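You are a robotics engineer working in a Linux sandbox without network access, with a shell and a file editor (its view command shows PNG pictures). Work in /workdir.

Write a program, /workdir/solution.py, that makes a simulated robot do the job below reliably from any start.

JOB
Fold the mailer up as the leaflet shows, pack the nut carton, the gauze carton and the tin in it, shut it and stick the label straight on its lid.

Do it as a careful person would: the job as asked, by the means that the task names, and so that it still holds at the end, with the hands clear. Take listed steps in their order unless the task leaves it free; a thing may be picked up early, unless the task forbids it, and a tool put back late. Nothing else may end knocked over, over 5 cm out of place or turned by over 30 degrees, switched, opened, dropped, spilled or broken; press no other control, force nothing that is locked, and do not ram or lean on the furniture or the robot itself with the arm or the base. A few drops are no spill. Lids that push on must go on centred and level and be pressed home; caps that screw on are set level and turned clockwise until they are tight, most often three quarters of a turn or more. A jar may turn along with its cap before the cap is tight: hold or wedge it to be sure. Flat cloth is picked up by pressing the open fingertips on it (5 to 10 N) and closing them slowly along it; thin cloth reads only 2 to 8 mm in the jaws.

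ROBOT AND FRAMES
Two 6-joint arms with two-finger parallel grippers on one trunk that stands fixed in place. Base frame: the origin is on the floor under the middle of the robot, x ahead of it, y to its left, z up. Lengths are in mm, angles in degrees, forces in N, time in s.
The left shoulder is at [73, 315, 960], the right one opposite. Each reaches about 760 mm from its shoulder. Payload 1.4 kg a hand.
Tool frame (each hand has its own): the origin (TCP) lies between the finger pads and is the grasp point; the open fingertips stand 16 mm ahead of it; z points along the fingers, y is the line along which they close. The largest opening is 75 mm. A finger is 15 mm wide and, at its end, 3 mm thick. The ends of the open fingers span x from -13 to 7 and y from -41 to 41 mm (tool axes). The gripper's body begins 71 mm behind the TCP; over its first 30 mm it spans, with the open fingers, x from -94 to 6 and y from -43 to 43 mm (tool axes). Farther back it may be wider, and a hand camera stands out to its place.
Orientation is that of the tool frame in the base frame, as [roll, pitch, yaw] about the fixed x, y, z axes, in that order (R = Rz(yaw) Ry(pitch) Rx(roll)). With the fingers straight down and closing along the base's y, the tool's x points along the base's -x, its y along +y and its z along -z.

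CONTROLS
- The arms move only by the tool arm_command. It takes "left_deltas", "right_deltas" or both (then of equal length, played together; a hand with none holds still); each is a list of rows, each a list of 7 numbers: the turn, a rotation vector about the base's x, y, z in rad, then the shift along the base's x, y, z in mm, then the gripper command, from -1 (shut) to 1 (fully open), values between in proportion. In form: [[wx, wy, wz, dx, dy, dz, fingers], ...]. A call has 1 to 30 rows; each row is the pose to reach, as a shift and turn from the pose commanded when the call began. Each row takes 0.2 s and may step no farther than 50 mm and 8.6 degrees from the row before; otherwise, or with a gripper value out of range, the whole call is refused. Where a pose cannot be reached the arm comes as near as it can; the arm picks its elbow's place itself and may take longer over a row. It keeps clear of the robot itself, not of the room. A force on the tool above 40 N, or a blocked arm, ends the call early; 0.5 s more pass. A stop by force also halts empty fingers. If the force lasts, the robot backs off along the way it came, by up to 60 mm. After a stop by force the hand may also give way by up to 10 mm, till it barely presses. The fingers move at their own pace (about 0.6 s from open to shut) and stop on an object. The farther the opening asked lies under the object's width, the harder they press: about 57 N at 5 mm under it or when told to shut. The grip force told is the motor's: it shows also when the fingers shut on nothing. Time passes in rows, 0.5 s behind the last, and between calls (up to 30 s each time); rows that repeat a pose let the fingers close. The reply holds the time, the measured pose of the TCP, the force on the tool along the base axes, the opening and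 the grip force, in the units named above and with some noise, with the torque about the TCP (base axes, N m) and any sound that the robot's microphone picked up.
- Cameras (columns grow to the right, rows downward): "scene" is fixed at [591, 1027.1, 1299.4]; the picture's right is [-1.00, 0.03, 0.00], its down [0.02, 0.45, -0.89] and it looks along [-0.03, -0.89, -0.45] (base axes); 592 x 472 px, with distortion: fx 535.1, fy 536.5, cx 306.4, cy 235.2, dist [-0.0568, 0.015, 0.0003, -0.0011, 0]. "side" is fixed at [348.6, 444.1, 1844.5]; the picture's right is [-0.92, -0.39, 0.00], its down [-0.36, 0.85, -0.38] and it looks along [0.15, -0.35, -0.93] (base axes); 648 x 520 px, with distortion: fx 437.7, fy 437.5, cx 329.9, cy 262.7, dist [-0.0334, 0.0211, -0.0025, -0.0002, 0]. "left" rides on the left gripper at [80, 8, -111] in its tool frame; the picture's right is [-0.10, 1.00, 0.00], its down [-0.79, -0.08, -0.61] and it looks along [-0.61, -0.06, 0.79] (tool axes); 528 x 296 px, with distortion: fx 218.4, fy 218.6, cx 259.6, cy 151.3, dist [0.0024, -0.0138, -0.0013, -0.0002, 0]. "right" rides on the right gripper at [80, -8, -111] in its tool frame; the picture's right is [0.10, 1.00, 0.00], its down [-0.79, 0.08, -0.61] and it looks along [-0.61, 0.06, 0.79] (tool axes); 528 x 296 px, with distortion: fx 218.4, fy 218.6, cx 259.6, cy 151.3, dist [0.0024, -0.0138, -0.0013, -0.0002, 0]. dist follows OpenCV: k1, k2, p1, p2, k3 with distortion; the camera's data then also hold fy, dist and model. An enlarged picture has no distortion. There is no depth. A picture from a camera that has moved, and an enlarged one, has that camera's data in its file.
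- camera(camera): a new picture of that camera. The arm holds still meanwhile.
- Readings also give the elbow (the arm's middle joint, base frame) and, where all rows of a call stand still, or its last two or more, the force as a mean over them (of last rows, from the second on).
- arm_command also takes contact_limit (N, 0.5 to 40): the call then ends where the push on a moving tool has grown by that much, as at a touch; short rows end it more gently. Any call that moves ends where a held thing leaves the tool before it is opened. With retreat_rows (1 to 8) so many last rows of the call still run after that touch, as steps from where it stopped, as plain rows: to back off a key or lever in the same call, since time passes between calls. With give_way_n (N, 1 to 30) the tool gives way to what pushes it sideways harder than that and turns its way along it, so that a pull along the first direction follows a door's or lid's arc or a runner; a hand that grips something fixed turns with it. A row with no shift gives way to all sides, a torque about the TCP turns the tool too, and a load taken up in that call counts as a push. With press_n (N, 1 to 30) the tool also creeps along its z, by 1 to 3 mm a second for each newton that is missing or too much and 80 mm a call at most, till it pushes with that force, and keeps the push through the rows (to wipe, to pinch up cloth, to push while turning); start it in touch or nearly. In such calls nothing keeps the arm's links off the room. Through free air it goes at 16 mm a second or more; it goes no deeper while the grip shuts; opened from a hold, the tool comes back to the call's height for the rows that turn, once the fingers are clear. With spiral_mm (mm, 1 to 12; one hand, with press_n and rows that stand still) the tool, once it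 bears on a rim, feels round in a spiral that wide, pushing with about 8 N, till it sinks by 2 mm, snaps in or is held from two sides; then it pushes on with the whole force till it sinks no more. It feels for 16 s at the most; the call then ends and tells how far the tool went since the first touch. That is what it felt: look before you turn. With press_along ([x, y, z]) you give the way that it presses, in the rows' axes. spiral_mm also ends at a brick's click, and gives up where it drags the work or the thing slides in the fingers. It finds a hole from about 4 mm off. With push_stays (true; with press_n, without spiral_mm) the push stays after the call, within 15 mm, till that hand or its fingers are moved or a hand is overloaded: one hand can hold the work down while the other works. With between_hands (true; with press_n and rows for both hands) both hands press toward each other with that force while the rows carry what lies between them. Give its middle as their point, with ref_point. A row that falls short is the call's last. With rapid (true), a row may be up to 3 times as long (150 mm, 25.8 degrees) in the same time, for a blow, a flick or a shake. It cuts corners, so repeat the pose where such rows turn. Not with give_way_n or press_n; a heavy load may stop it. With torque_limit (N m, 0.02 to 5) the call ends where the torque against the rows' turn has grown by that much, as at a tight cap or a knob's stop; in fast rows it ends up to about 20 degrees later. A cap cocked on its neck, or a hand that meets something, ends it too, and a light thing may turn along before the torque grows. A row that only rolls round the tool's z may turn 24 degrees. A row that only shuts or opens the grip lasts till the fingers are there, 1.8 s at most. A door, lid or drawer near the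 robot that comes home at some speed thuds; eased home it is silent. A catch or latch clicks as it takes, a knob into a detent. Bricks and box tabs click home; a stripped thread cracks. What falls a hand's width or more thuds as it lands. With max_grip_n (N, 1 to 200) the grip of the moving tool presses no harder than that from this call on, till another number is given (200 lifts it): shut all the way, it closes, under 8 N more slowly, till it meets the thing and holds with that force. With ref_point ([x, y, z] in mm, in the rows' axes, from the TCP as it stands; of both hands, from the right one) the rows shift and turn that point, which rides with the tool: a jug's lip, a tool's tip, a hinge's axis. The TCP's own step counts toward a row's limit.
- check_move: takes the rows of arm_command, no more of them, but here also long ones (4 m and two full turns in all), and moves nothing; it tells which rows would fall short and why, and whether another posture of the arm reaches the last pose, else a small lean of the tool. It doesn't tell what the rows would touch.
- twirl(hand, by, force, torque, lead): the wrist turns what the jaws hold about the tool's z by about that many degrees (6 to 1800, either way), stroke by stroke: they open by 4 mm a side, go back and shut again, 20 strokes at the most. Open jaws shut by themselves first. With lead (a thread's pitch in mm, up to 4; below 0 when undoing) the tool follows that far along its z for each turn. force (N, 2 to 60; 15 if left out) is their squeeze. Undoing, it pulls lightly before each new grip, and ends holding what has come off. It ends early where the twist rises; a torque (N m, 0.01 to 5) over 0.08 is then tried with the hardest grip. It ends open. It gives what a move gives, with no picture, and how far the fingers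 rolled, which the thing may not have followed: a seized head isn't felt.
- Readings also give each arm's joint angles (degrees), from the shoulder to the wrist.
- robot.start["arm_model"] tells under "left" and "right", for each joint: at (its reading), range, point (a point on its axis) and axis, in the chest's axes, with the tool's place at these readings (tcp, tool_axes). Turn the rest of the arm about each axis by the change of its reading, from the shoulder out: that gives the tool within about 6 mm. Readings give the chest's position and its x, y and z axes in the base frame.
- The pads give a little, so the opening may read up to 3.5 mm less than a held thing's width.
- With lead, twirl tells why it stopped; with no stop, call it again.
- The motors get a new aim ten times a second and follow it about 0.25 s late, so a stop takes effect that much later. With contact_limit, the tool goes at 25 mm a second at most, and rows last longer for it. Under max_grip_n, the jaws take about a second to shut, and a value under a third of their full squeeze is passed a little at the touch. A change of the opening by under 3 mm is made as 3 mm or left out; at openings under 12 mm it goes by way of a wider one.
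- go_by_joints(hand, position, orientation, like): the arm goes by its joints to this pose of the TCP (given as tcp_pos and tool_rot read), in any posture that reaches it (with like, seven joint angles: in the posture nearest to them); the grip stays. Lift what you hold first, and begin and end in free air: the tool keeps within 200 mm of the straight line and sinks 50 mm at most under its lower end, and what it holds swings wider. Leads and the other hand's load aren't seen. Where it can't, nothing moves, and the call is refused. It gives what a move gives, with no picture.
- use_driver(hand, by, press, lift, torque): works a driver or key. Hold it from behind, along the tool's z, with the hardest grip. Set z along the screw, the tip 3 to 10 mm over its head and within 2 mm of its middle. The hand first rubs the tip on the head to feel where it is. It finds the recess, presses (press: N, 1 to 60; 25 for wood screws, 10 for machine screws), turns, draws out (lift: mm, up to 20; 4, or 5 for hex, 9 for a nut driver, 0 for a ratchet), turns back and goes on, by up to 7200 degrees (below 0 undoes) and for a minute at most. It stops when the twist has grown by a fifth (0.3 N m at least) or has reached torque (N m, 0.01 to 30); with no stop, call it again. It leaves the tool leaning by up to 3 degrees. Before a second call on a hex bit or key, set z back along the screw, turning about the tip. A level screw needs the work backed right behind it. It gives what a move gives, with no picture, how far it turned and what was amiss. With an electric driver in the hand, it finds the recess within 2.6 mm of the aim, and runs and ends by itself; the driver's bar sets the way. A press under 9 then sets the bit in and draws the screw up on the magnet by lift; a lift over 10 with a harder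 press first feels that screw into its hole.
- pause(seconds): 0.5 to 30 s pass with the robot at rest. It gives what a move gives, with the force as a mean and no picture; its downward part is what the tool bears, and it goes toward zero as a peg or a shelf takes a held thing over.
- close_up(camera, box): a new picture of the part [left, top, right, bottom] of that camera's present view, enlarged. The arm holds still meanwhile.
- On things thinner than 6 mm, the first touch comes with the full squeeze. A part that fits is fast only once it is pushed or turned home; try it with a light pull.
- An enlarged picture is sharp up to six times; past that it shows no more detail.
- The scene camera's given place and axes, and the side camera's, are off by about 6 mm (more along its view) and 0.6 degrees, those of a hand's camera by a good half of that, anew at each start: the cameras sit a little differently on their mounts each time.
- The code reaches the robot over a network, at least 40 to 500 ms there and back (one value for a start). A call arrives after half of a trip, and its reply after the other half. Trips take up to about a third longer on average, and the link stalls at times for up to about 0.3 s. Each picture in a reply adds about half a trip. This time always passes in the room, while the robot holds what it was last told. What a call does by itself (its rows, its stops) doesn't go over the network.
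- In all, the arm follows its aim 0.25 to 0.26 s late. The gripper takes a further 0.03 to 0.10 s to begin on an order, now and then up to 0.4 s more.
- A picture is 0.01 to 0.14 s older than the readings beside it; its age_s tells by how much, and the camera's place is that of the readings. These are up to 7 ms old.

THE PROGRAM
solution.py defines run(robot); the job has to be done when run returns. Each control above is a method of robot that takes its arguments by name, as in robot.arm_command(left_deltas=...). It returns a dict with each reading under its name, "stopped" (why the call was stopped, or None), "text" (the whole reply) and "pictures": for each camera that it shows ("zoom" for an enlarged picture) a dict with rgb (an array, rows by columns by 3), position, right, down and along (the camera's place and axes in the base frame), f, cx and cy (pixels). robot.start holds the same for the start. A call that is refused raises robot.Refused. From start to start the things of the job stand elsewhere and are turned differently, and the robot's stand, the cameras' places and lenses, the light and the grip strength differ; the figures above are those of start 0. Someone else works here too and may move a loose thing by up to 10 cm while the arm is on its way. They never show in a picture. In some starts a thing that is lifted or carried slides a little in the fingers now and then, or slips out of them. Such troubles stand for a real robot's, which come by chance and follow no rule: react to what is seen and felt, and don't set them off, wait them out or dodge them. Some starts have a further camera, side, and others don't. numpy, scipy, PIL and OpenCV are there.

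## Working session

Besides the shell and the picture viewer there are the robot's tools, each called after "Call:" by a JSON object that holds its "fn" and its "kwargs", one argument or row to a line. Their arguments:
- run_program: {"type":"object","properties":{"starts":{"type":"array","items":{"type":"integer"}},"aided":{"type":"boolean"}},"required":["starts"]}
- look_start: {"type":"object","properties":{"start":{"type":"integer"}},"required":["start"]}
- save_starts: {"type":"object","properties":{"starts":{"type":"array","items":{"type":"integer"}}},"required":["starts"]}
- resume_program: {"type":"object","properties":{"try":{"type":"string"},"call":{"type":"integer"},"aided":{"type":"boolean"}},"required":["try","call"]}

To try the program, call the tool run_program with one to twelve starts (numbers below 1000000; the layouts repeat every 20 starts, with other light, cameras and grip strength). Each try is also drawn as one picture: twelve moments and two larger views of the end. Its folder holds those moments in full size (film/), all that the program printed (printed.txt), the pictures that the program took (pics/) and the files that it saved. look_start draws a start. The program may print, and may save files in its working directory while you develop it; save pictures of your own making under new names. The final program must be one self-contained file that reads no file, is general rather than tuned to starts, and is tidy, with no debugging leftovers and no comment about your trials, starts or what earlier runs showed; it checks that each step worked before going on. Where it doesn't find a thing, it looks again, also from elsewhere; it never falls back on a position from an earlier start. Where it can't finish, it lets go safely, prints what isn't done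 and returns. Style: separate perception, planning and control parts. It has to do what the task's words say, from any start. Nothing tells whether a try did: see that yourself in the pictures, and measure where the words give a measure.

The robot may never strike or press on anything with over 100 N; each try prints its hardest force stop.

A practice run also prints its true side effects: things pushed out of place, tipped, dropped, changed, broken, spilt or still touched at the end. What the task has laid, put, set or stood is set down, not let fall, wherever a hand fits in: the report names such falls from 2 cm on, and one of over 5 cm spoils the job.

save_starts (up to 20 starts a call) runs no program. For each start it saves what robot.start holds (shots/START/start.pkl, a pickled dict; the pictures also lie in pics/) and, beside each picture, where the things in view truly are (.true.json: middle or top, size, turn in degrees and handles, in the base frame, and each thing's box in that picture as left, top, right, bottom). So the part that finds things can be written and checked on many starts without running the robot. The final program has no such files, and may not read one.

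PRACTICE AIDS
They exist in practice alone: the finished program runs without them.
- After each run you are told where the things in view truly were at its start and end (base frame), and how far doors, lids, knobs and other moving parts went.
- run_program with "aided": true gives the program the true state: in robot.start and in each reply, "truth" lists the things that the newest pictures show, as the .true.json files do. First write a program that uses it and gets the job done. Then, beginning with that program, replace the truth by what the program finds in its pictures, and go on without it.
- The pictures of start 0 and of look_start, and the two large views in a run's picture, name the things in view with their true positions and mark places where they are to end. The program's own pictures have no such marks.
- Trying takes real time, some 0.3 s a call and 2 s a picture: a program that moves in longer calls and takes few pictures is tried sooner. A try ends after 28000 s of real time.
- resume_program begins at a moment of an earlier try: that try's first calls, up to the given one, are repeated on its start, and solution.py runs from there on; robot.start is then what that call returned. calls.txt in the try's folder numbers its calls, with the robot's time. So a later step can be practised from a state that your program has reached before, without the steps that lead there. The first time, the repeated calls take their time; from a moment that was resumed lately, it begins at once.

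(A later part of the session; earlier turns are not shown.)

```bash
cd /workdir && cat src/plan.py
```

```text
BEAM_FRONT, BEAM_TOP = 166.0, 862.0
HAND_MARGINS = vec(*[0, 2, 5, 7] * 2, 8, 8, 10, 8, 8)
DRAG_PRESS, PRY_GAP, GRIP_DEPTH = 4.0, 66.0, 20.0
ACROSS = {'L': -1, 'R': 1}
OTHER = {'left': 'right', 'right': 'left'}


class Failed(Exception):
    """A step could not be done."""


class Goal:
    """A true tool pose to pass through: the opening there, a force to push with, the folds expected by then and the
    panels that the fingers are meant to touch; alone, if the other hand has left by then; snug, by how much the
    usual margins are cut."""

    def __init__(self, pose, gap=None, push=(0, 0, 0), folds=None, touch=(), alone=False, snug=0):
        self.pose, self.gap, self.push = pose, gap, vec(*push)
        self.folds, self.touch, self.alone, self.snug = folds or {}, touch, alone, snug


def thinned(points, cell):
    return points[np.unique(np.round(points / cell).astype(int), axis=0, return_index=True)[1]]


def filled(solid, cell):
    """Points spread through a convex solid."""
    size = np.linalg.norm(np.ptp(solid, axis=0))
    shares = np.linspace(0, 1, int(size / cell) + 2)[:, None, None, None]
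    return thinned((solid[:, None] * shares + solid[None] * (1 - shares)).reshape(-1, 3), cell)


class Shape:
    """Convex solids that move together."""

    def __init__(self, solids, cell):
        planes = [np.unique(ConvexHull(s).equations.round(4), axis=0) for s in solids]
        self.solids, self.planes = solids, np.vstack(planes)
        self.first = np.cumsum([0] + [len(p) for p in planes[:-1]])
        self.points = thinned(np.vstack([filled(s, cell) for s in solids]), cell)
        self.low, self.high = self.points.min(0) - 50, self.points.max(0) + 50

    def distances(self, pose, cloud):
        """From each solid to the nearest point of the cloud, 50 mm at most."""
        local = apply(inverse(pose), cloud)
        local = local[((local > self.low) & (local < self.high)).all(1)]
        if not len(local):
            return np.full(len(self.first), 50.0)
        heights = self.planes[:, :3] @ local.T + self.planes[:, 3:]
        return np.minimum([part.max(0).min() for part in np.split(heights, self.first[1:])], 50)


@lru_cache(None)
def hand_shape(hand, gap):
    return Shape(hand_solids(hand, gap), 12)


FINGER_POINTS = np.vstack([filled(hand_solids('left', 0)[k], 1.5) for k in (0, 1, 4, 5)])
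ARM_SHAPES = [(link, Shape([solid], 25)) for link, solid in ARM_SOLIDS]


def _panel_points():
    grid = np.mgrid[-240:241:8, -128:297:8].reshape(2, -1).T
    points = {}
    for index, name in enumerate(PANELS):
        flat = np.vstack([grid[off_outline(name, grid) < 0], EDGE_POINT[EDGE_PANEL == index]])
        points[name] = np.column_stack([flat, np.full(len(flat), CARD / 2)])
    return points


PANEL_POINTS = _panel_points()


def foremost(R, direction, gap=0.0):
    """The point of the fingertips (tool frame) that leads when the tool, turned by R, goes this way."""
    corners = np.array([(x, k * (gap / 2 + y), 16) for x in (-3, 6) for y in (0, 2) for k in (-1, 1)])
    weights = np.exp(2 * corners @ (R.T @ unit(direction)))
    return weights @ corners / weights.sum()


def placed(R, point, part=TIP):
    """The tool pose that brings this part of the tool to a point."""
    return frame(R, point - R @ part)


def fan(R, leans=(0,), swings=(0,), twists=(0,), weights=(1, 1, 1)):
    """Orientations round R, each with a cost: leant about its x, swung about the closing line, twisted about the
    fingers; and each of them also half a turn round."""
    out = []
    for angles in product(leans, swings, twists):
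        turned = R @ rot((1, 0, 0), angles[0]) @ rot((0, 1, 0), angles[1]) @ rot(UP, angles[2])
        cost = np.dot(weights, np.square(angles)) / 900
        out += [(cost, turned), (cost, turned * (-1, -1, 1))]
    return out


def facing(z, y):
    """Tool orientation with the fingers along z, closing along y."""
    return aim(z, np.cross(y, z))


def elbow_room(shape, frames, arms):
    """What is left over the margin to the other arm; it counts for less than room elsewhere."""
    return 0.4 * min(shape.distances(frames[6], arms).min() - 8,
                     *(part.distances(frames[link], arms)[0] - 5 for link, part in ARM_SHAPES[1:]))


def beam_room(points):
    return np.maximum(points[:, 0] - BEAM_FRONT, points[:, 2] - BEAM_TOP).min()


class Planner:
    """Finds hand orientations and ways that are in reach and clear of everything."""

    def __init__(self, world):
        self.world, self.things, self.laden = world, {}, set()
        self.random = np.random.default_rng(0)

    def mailer_cloud(self, folds=None, panels=PANELS):
        frames = self.world.panels(**(folds or {}))
        cloud = np.vstack([np.zeros((0, 3))] + [apply(frames[name], PANEL_POINTS[name]) for name in panels])
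        return cloud[cloud[:, 2] > TABLE + 4]

    def commanded(self, hand, q, push):
        """The joint angles that the robot is told, and checks for collisions with itself."""
        return q - self.world.x[self.world.at[hand]][:6] + (strain(hand, q, push) if push is not None and push.any() else 0)

    def arm_cloud(self, hand, pose, gap, push=None):
        points, q = hand_shape(hand, round(gap)).points, joints_for(hand, pose)
        if q is None:
            return apply(pose, points)
        parts = []
        for frames in link_frames(hand, q), link_frames(hand, self.commanded(hand, q, push)):
            parts += [apply(frames[6], points)] + [apply(frames[link], shape.points) for link, shape in ARM_SHAPES]
        return thinned(np.vstack(parts), 12)

    def swept(self, hand, goals):
        return thinned(np.vstack([self.arm_cloud(hand, g.pose, g.gap, g.push) for g in goals]), 12)

    def room(self, folds=None, without=()):
        return np.vstack([self.mailer_cloud(folds, [p for p in PANELS if p not in without]), *self.things.values()])

    def joint_room(self, hand, q, push=None):
        """How many degrees the tightest joint has left while it pushes."""
        both = np.array([self.commanded(hand, q, None), self.commanded(hand, q, push)])
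        return min((both - LIMITS[:, 0]).min(), (LIMITS[:, 1] - both).min(), both[:, 2].min() - 25) - 3

    def clearance(self, hand, q, gap, room, arms, tips=None):
        """What is left over the margins round the arm. Fingertips may touch unless they are given a margin."""
        frames, shape = link_frames(hand, q), hand_shape(hand, round(gap))
        heights = np.array([(solid @ frames[6][2, :3]).min() for solid in shape.solids]) + frames[6][2, 3] - TABLE - CARD
        left = np.minimum(shape.distances(frames[6], room), heights)
        if tips is None:
            left[[0, 4]] = 50
        left = (left - np.maximum(HAND_MARGINS, tips or 0)).min()
        if tips and hand in self.laden:
            tip = apply(frames[6], TIP)
            left = min(left, np.linalg.norm(room - tip, axis=1).min(initial=tip[2] - TABLE) - 50)
        own = np.vstack([apply(frames[6], shape.points)] + [apply(frames[k], s.points) for k, s in ARM_SHAPES[1:]])
        left = min(left, beam_room(own) - 8)
        for link, part in ARM_SHAPES:
            left = min(left, part.distances(frames[link], room[::4] if link > 1 else own[:len(shape.points)])[0] - (6 if link > 1 else 15))
        return min(left, elbow_room(shape, frames, arms))

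    def rate(self, hand, goals, arms, rooms, limit=np.inf):
        """What these goals cost for want of room; infinite if they are out of reach, collide or cost over the limit."""
        joints = [joints_for(hand, g.pose) for g in goals]
        if not goals or any(q is None or self.joint_room(hand, q) < 0 for q in joints):
            return np.inf
        slack = min(self.joint_room(hand, q, g.push) for q, g in zip(joints, goals))
        cost, tight = np.inf if slack < 0 else max(0, 1 - slack / 8) ** 2, 0.0
        for q, goal in sorted(zip(joints, goals), key=lambda _: self.random.random()):
            if cost + tight >= limit:
                return np.inf
            key = (*goal.folds.items(), *goal.touch)
            if key not in rooms:
                rooms[key] = self.room(goal.folds, goal.touch), self.mailer_cloud(goal.folds, goal.touch)
            room, touched = rooms[key]
            touched = touched[(touched - goal.pose[:3, 3]) @ goal.pose[:3, 2] < -38]
            left = goal.snug + self.clearance(hand, q, goal.gap, np.vstack([room, touched]), arms[:0] if goal.alone else arms)
            if goal.push.any():
                told = link_frames(hand, self.commanded(hand, q, goal.push))
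                left = min(left, elbow_room(hand_shape(hand, round(goal.gap)), told, arms),
                           beam_room(apply(told[6], hand_shape(hand, round(goal.gap)).points)))
            tight = max(tight, np.inf if left < -4 else 2 * max(0, 1 - left / 8) ** 2 + 2 * max(0, -left))
        return cost + tight

    def choose(self, hand, options, path, arms=np.zeros((0, 3))):
        """Of options (cost, *arguments), the one whose path(*arguments) is cheapest, counting want of room. Returns its
        cost and its goals. A list of paths is gone through in turn, the options being orientations."""
        if isinstance(path, list):
            return self.chain(hand, options, path, arms)
        rooms, best = {}, (np.inf, None)
        for cost, *arguments in sorted(options, key=lambda option: option[0]):
            if cost >= best[0]:
                break
            goals = path(*arguments)
            cost += self.rate(hand, goals, arms, rooms, best[0] - cost)
            if cost < best[0]:
                best = cost, goals
        if best[1] is None:
            raise Failed(f'no clear pose for the {hand} hand')
        return best

    def chain(self, hand, turns, stages, arms):
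        """Best-first search for an orientation at each stage that differs little from the one before."""
        flat, order = np.array([R.ravel() for _, R in turns]), count()
        todo = sorted((cost, next(order), 0, i, [], False) for i, (cost, _) in enumerate(turns))
        rooms, rated, passed = {}, set(), 0
        while todo and passed < 1500:
            cost, _, stage, i, goals, known = heappop(todo)
            if known and stage == len(stages) - 1:
                return cost / len(stages) + 1, goals
            if known:
                passed += 1
                angles = np.degrees(np.arccos(np.clip((flat @ flat[i] - 1) / 2, -1, 1)))
                for k in np.flatnonzero(angles < 19):
                    heappush(todo, (cost + turns[k][0] + (angles[k] / 25) ** 2 - 1, next(order), stage + 1, k, goals, False))
            elif (stage, i) not in rated:
                rated.add((stage, i))
                more = stages[stage](turns[i][1])
                cost += self.rate(hand, more, arms, rooms)
                if cost < np.inf:
                    heappush(todo, (cost, next(order), stage, i, goals + more, True))
        raise Failed(f'the {hand} hand gets no farther than stage {max(rated)[0]} of its stroke')

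    def route(self, hand, start, end, gap, arms):
        """Joint angles along a clear way between two poses."""
        room, a, b = self.room(), joints_for(hand, start), joints_for(hand, end)
        if a is None or b is None:
            raise Failed(f'the {hand} hand cannot get there')
        ends = [(q, min(0.0, self.clearance(hand, q, gap, room, arms, 14) - 1)) for q in (a, b)]

        def steps(p, q):
            return np.linspace(p, q, int(np.abs((q - p) * (1, 1, 1, .6, .5, .3)).max() / 1.5) + 2)[1:]

        def clear(p, q):
            for s in self.random.permutation(steps(p, q)):
                allowed = min(0.0, *(short * (1 - np.abs(s - e).max() / 25) for e, short in ends))
                if self.clearance(hand, s, gap, room, arms, 14) < allowed:
                    return False
            return True

        def beside(pose, spread):
            shift = self.random.uniform(0, spread) * UP - self.random.uniform(0, spread) * pose[:3, 2]
            turn = rot_of(self.random.normal(0, spread / 500, 3))
            q = joints_for(hand, frame(turn @ pose[:3, :3], pose[:3, 3] + shift + self.random.normal(0, spread / 3, 3)))
            return q if q is not None and self.joint_room(hand, q) > 0 else None

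        trees, way = ([[a]], [[b]]), [a, b] if clear(a, b) else None
        for attempt in range(400):
            if way:
                break
            mine, theirs = trees[attempt % 2], trees[1 - attempt % 2]
            branch = mine[self.random.integers(len(mine))]
            q = beside(link_frames(hand, branch[-1])[6], self.random.uniform(30, 130))
            if q is not None and clear(branch[-1], q):
                mine.append(branch + [q])
                meet = min(theirs, key=lambda other: np.abs(other[-1] - q).sum())
                if clear(q, meet[-1]):
                    way = (mine[-1] + meet[::-1])[::-1 if attempt % 2 else 1]
        if not way:
            raise Failed(f'no clear way for the {hand} hand')
        for i in range(len(way) - 2, 0, -1):
            if clear(way[i - 1], way[i + 1]):
                del way[i]
        return [s for p, q in zip(way, way[1:]) for s in steps(p, q)[::-2][::-1]]


def viewing(hand, target, bearing, dip, distance):
    """The hand's camera looks at a point, from about this far, along about this bearing and dip."""
    def path(turn, steeper, farther, off):
        along = rot(UP, bearing + turn) @ rot((0, 1, 0), dip + steeper)[:, 0]
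        right = unit(np.cross(UP, along))
        axes = rot(right, off - 16) @ np.column_stack([right, np.cross(along, right), along])
        return [Goal(frame(axes, target - along * (distance + farther)) @ inverse(MOUNTS[hand]), 0)]
    changes = product(range(-40, 41, 10), range(-18, 19, 6), (-50, 0, 50), (-6, 0, 6))
    return [(np.square(np.divide(c, (25, 15, 70, 15))).sum(), *c) for c in changes], path


def dragging(hand, places, table_edge):
    """The shut fingertips bear on the flat blank, to the hand's side of its middle, and go with it through places."""
    spots = np.vstack([p[off_outline(name, p) < -18] for name, p in PANEL_POINTS.items()])
    tracks = np.array([apply(place, spots) for place in places])
    middle = tracks.mean((0, 1))
    wanted = (min(middle[0], 420), middle[1] + 100 * SIDE[hand], middle[2])
    track = tracks[:, np.argmin(np.linalg.norm(tracks - wanted, axis=2).mean(0) +
                                1000 * (tracks[..., 0].min(0) < table_edge + 35))] + CARD / 2 * UP
    ways = np.diff(track, axis=0)
    ways /= np.linalg.norm(ways, axis=1)[:, None] + 2

    def path(R):
        part = foremost(R, -UP)
        goals = [Goal(placed(R, track[0] + up * UP, part), 0) for up in (35, 6, -1)]
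        goals += [Goal(placed(R, p, part), 0, DRAG_PRESS * (0.5 * way - UP)) for p, way in zip(track, [0 * UP, *ways])]
        return goals + [Goal(placed(R, track[-1] + 35 * UP, part), 0)]
    ahead = unit((track.mean(0) - BASE[hand]) * (1, 1, 0))
    return fan(aim(0.3 * ahead - UP, -ahead), (-10, 0, 10), range(-24, 25, 8), weights=(2, 2, 0)), path


def edge_track(world, creases, panel, edge, inward, angles):
    """For each angle of these creases: the folds, where a point of the panel's edge is, and the way into the panel."""
    for angle in angles:
        folds = dict.fromkeys(creases, angle)
        F = world.panels(**folds)[panel]
        yield folds, apply(F, (*edge, 0)), F[:3, :3] @ unit((*inward, 0))


def rear_pad(R, ahead, gap, depth):
    """A point on the pad that faces ahead, this far from the finger's end."""
    return vec(foremost(R, -UP, gap)[0], np.sign(-R[:, 1] @ ahead) * gap / 2, TIP[2] - depth)


def prying(world, creases, panel, edge, inward, force, angle):
    """One finger's pad lies flush on the cut edge of a flat panel, carries it up by friction and sets it down again."""
    angles = angle * vec(0, .2, .5, .75, 1)
    arc = list(edge_track(world, creases, panel, edge, inward, angles))
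    _, start, ahead = arc[0]

    def path(R):
        pad = rear_pad(R, ahead, PRY_GAP, 0.5)
        goals = [Goal(placed(R, start - back * ahead + up * UP, pad), PRY_GAP) for back, up in ((12, 45), (9, 10), (7, 0))]
        goals += [Goal(placed(rot(np.cross(UP, ahead), 0.6 * a) @ R, p, pad), PRY_GAP, force * way - 4 * UP * (a == 0), folds)
                  for a, (folds, p, way) in zip(angles, arc)]
        return goals
    return fan(facing(0.1 * ahead - UP, ahead), swings=range(-32, 33, 8), weights=(0, 3, 0)), path


def taking(world, creases, panel, edge, inward, force, angle, states):
    """One finger reaches under a slightly raised edge and lifts it until the panel lies between the open fingers, which
    then shut and carry it through these states."""
    now = world.folds[creases[0]]
    shares = np.linspace(0, 1, 7)
    arc = list(edge_track(world, creases, panel, edge, inward, now + shares * (angle - now)))
    start, ahead = arc[0][1], unit(arc[0][2] * (1, 1, 0))
    face = np.cross(arc[-1][2], np.cross(UP, ahead))
    under = np.clip(start[2] - TABLE, 3, GRIP_DEPTH)

    def path(R):
        pad = rear_pad(R, ahead, PRY_GAP, under)
        goals = [Goal(placed(R, start - back * ahead + up * UP, pad), PRY_GAP) for back, up in ((20, 50), (12, 10), (9, 0))]
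        end = facing(R[:, 2] - (R[:, 2] @ face) * face, np.sign(R[:, 1] @ face) * face)
        for s, (folds, p, way) in zip(shares, arc):
            pad[2] = TIP[2] - under - (GRIP_DEPTH - under) * max(0, 2 * s - 1)
            push = force * min(1, 2 - 2 * s) * unit(way + ahead)
            goals.append(Goal(placed(blend(frame(R), frame(end), s)[:3, :3], p, pad), PRY_GAP, push, folds))
        grip = placed(end, p + CARD / 2 * face, pad * (1, 0, 1))
        return goals + [Goal(pose, 0, folds=state, touch=(panel,), alone=state is not folds)
                        for pose, state in zip(carrying(world, grip, panel, [folds] + states), [folds] + states)]
    return fan(facing(0.33 * ahead - UP, ahead), (-4, 0, 4), range(-32, 33, 8), weights=(9, 3, 0)), path


def carrying(world, pose, panel, states):
    """The poses of a tool that grips a panel while the mailer goes through these states, from the first on."""
    frames = [world.panels(**folds)[panel] for folds in states]
    return [F @ inverse(frames[0]) @ pose for F in frames]


def behind(F, panel, edge, inward, depth, R, finger=0):
    """The tool pose in which the shut fingers (or the one on this side), reaching this far past an edge, just touch the
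    panel's outer face; None if they stand too steeply to it."""
    slant = np.arcsin(max(0, -F[:3, 2] @ R[:, 2]))
    for share in (1, .75, .5) if slant < np.radians(48) else ():
        pose = placed(R, apply(F, (*(edge + share * depth * np.cos(slant) * unit(inward)), 0)), foremost(R, F[:3, 2]))
        local = apply(inverse(F) @ pose, FINGER_POINTS[FINGER_POINTS[:, 1] * finger >= 0])
        pose[:3, 3] -= local[off_outline(panel, local) <= 0, 2].max(initial=0) * F[:3, 2]
        if above_table(pose) is pose:
            return pose


def above_table(pose):
    short = TABLE + 2.5 - apply(pose, foremost(pose[:3, :3], -UP))[2]
    return frame(p=short * UP) @ pose if short > 0 else pose


def leaving(goal, F, inward, depth, room):
    """Two goals that take the fingers off a panel's outer face and out from behind it."""
    away = unit(-F[:3, 2] - 2 * max(F[2, 2], 0) * F[:3, :2] @ unit(inward))
    near = above_table(frame(p=room * away) @ goal.pose)
    return [Goal(pose, 0, folds=goal.folds) for pose in (near, frame(p=8 * away - (depth + 25) * near[:3, 2]) @ near)]


def sweeping(world, crease, panel, edge, inward, depth, angle, moment, turns, standoff=lambda angle: 50):
    """The shut fingers push on a panel's outer face, take it round its crease and ease it back. The standoff tells how
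    far their tips may be from the panel when it is their flank that bears on its edge."""
    now = world.folds[crease]
    lever = (edge + depth * unit(inward) - PANELS[crease][1]) @ PANELS[crease][2]
    arc = [(a, min(1, (a - now) / 35)) for a in np.linspace(now, angle, int((angle - now) / 15) + 2)]
    arc += [(a, 0) for a in np.linspace(angle, max(now, 0.6 * angle), 4)[1:]]
    arc = [(a, share * moment / lever, world.panels(tilt=0, **{crease: a})[panel]) for a, share in arc]

    def stage(i, R):
        a, force, F = arc[i]
        goal = Goal(behind(F, panel, edge, inward, depth, R), 0, force * F[:3, 2], {'tilt': 0, crease: a}, (panel,))
        if goal.pose is None or -F[:3, 2] @ R[:, 2] > 0.65:
            return []
        if -apply(inverse(F) @ goal.pose, foremost(R, F[:3, 2]))[2] > standoff(a):
            return []
        if i == len(arc) - 1:
            return [goal] + leaving(goal, F, inward, depth, 10 + lever / 8)
        return [goal] if i else leaving(goal, F, inward, depth, 10)[::-1] + [goal]
    return turns, [partial(stage, i) for i in range(len(arc))]


GRIPS = {'front': ('front', 38, -94, 37), 'back': ('lid', 50, 200, 45)}


def grasping(world, hand, wall, states):
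    """The fingers take a wall from above (the back wall by the lid), on the hand's own side, and carry it through
    these states."""
    panel, x, y, lean = GRIPS[wall]
    F, k = world.panels()[panel], -SIDE[hand]

    def path(R):
        pose, touch = placed(R, apply(F, (k * x, y, CARD / 2))), tuple(carried_by(panel))
        goals = [Goal(pose @ frame(p=-back * UP), 36, touch=touch) for back in (60, 0)]
        poses = carrying(world, pose, panel, [{}] + states)[1:]
        return goals + [Goal(P, 0, folds=folds, touch=touch, alone=True) for P, folds in zip(poses, states)]
    along = F[:3, :2] @ (-k * np.tan(np.radians(lean)), -np.sign(y))
    return fan(facing(along, F[:3, 2]), swings=range(-15, 16, 5), weights=(0, 5, 0)), path


def turning(world, name, angle):
    """The shut fingertips take an ear or a wing round its upright crease and ease it back."""
    k, m, G, now = ACROSS[name[-1]], -1 if name.startswith('front') else 1, world.ground[:3, :3], world.folds[name]
    x, y, most = (129, 186, 1.5) if name.startswith('wing') else (121, 90, 1.0)

    def stage(a, force, end, R):
        F = world.panels(**{name: a})[name]
        pose = behind(F, name, (x * k, y * m), (0, -m), 0, R)
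        if pose is None or -apply(inverse(F) @ pose, foremost(R, F[:3, 2]))[2] > 8:
            return []
        goal = Goal(pose, 0, force * F[:3, 2], {name: a}, (name,))
        return ([goal] + leaving(goal, F, (0, -m), 30, 14))[::end] if end else [goal]
    stages = [partial(stage, a, min(most, (a - now) / 25), -1 if a == now else 0)
              for a in np.linspace(now, angle, int((angle - now) / 15) + 2)]
    stages += [partial(stage, a, 0, int(a == 90)) for a in (130, 110, 90)]
    return fan(facing(G @ (-.4 * k, .2 + .2 * m, -1), G[:, 1]), range(-27, 28, 9), range(-27, 28, 9), range(-84, 85, 12), (.3, .3, .05)), stages


def rolling(world, tag):
    """While the mailer is rolled away from it, one finger gets under a side flap. It raises the flap as the mailer
    comes down, and rolls the inner wall over and down; then both fingers pinch the double wall."""
    k, G = ACROSS[tag], world.ground
    panel, edge, inward = 'inner' + tag, (k * 233, -10), (-k, 0)
    creases = [name + tag for name in ('outer', 'top', 'inner')]
    now = world.folds[creases[0]]
    lift = max(0, 35 - now) * 145 / (233 + resting_edge(world.folds, 'RL'[k > 0]))
    totals = np.r_[np.linspace(now, 90, int((90 - now) / 13) + 2), np.linspace(105, 250, 11)]

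    def stage(total, R):
        folds = {name: np.clip(total - 90 * i, 0, 90) for i, name in enumerate(creases)}
        folds['roll'] = -k * lift * max(0, 1 - (total - now) / 38)
        F, across = world.panels(**folds)[panel], k * G[:3, 0] @ R[:, 1]
        pose = behind(F, panel, edge, inward, 25, R, -np.sign(across))
        if pose is None or (total > 200 and abs(across) < 0.99) or (total < 40 and -F[:3, 2] @ R[:, 2] > 0.62):
            return []
        gap = np.clip(99 - k * apply(inverse(G) @ pose, TIP)[0], 0, 75) if total > 100 else 0
        force = np.interp(total, (0, 13, 26, 45, 90, 120, 150), (0, 2, 2.2, 1, 1, 3.5, 2)) * (total > now)
        goal = Goal(pose @ frame(p=(0, np.sign(across) * gap / 2, 0)), gap, force * F[:3, 2], folds,
                    (*creases, 'front_ear' + tag, 'back_ear' + tag))
        if total == totals[-1]:
            middle = frame(p=G[:3, :3] @ ((k * 84.8, 0, 24) - apply(inverse(G) @ pose, TIP) * (1, 0, 1))) @ pose
            return [goal] + [Goal(middle @ frame(p=-back * UP), 34, folds=dict.fromkeys(creases, 90), touch=goal.touch)
                             for back in (0, 100)]
        return [goal] if total > now else leaving(goal, F, inward, 25, 20)[::-1] + [goal]
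    turns = fan(facing(G[:3, :3] @ (0, .45, -1), G[:3, 0]), range(-54, 55, 9), range(-24, 25, 6), (0,), (.2, .5, 0))
    return turns, [partial(stage, total) for total in totals]


def holding(world, hand, spots, force, states):
    """The shut fingertips press a flat panel on the table, at one of these spots (cost, x, y), while the mailer goes
    through these states."""
    inward, rocked = world.ground[:3, 0] * SIDE[hand], world.panels()['base']
    turns = fan(facing(0.3 * inward - UP, world.ground[:3, 1]), range(-45, 46, 15), range(-36, 37, 12), (-45, 0, 45, 90),
                (.5, .5, .01))

    def path(R, spot):
        p, part = apply(world.ground, (*spot, CARD)), foremost(R, -UP)
        above = p + max(0, apply(rocked, (*spot, 0))[2] - TABLE) * UP
        goals = [Goal(placed(R, above - 30 * R[:, 2], part), 0), Goal(placed(R, above + 6 * UP, part), 0),
                 Goal(placed(R, p - UP, part), 0, folds=states[0])]
        return goals + [Goal(placed(R, p, part), 0, -force * UP, folds) for folds in states]
    return [(cost + more + max(0, R[:, 0] @ inward), R, spot) for cost, R in turns for more, *spot in spots], path


def packing(world, name, pose, spot):
    """The fingers take an item, which stands in this pose, by its sides and set it on the mailer's floor."""
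    width, floor = ITEMS[name][0], world.ground @ frame(p=CARD * UP)

    def path(lean, more, ahead, turn):
        take = pose @ frame(rot(UP, turn)) @ reaching_in(lean + more, 0, ahead)
        put = floor @ reaching_in(lean, spot[0], spot[1] + ahead)
        return [Goal(frame(p=up * UP) @ P, width + wider, snug=4) for P, up, wider in
                ((take, 45, 22), (take, 20, 22), (take, 0, 22), (take, 50, 0), (put, 90, 0), (put, 24, 0), (put, 0, 5))]
    turns, reach = (range(0, 360, 30), 6) if name == 'tin' else ((0, 180), 9)
    return [((ahead / reach) ** 2 + more / 3, np.degrees(np.arctan2(spot[1] + ahead + 41, 68)) + off, more, ahead, turn)
            for off, more, ahead, turn in product((-2, 0, 2, 4), (0, 7, 14), range(-reach, reach + 1, 3), turns)], path


def reaching_in(lean, x, y):
    """The pose, over a floor, of fingers that close along its x and lean towards its front."""
    R = aim(rot((1, 0, 0), lean) @ -UP, (0, -1, 0))
    return placed(R, vec(x, y, 3.5), foremost(R, -UP))


def pressing(world, hand, x, y, z, gap, force, lean, states=({},)):
    """The fingertips, lined up across the mailer and leaning to the hand's side, bear on a spot from above."""
    G = world.ground
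    p = apply(G, (x, y, z))

    def path(R):
        part = foremost(R, -UP, gap)
        goals = [Goal(placed(R, p + up * UP, part), gap) for up in (30, 5)]
        return goals + [Goal(placed(R, p, part), gap, -force * UP, folds) for folds in states]
    down = G[:3, :3] @ (SIDE[hand] * np.tan(np.radians(lean)), 0, -1)
    return fan(facing(down, G[:3, 0]), range(-10, 11, 5), range(-30, 31, 10), weights=(9, 1, 0)), path


CLOSING = [(0, 0, 0), (12, 0, .5), (25, 0, 1), (40, 0, 1), (55, 0, 1), (70, 0, 1), (88, 0, 2), (88, 24, 8), (86, 44, 3),
           (82, 61, 2.5), (77, 73, 2.5), (68, 85, 2.5), (57, 93, 2.5), (46, 100, 2.5), (46, 118, 2.5), (55, 118, 2.5),
           (64, 116, 2.5)]


def closing(world, hand, states):
    """The shut fingertips stay on one spot of the tuck flap and lead it through these states (lid, flap, force)."""
    G, spot = world.ground[:3, :3], (10 * SIDE[hand], 271)

    def stage(i, R):
        lid, tuck, force = states[i]
        folds = dict(lid=lid, tuck=tuck, wingL=90, wingR=90)
        F = world.panels(**folds)['tuck']
        pose = placed(R, apply(F, (*spot, 0)), foremost(R, F[:3, 2]))
        local = apply(inverse(F) @ pose, FINGER_POINTS)
        sunk = local[off_outline('tuck', local) <= 0, 2].max(initial=0)
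        if sunk > (6 if lid + tuck < 50 else 1) or (tuck and F[:3, 2] @ R[:, 2] < 0.75):
            return []
        goal = Goal(frame(p=-sunk * F[:3, 2]) @ pose, 0, force * F[:3, 2], folds, ('tuck',))
        off = [Goal(frame(p=-14 * F[:3, 2]) @ goal.pose @ frame(p=-back * UP), 0, folds=folds) for back in (0, 40)]
        return off[::-1] * (i == 0) + [goal] + off * (i == len(states) - 1)
    turns = fan(facing(G @ (0.4 * SIDE[hand], 0.5, -1), G[:, 0]), range(-24, 25, 8), range(-40, 49, 8), range(-75, 76, 15), (.3, .1, .05))
    return turns, [partial(stage, i) for i in range(len(states))]
```

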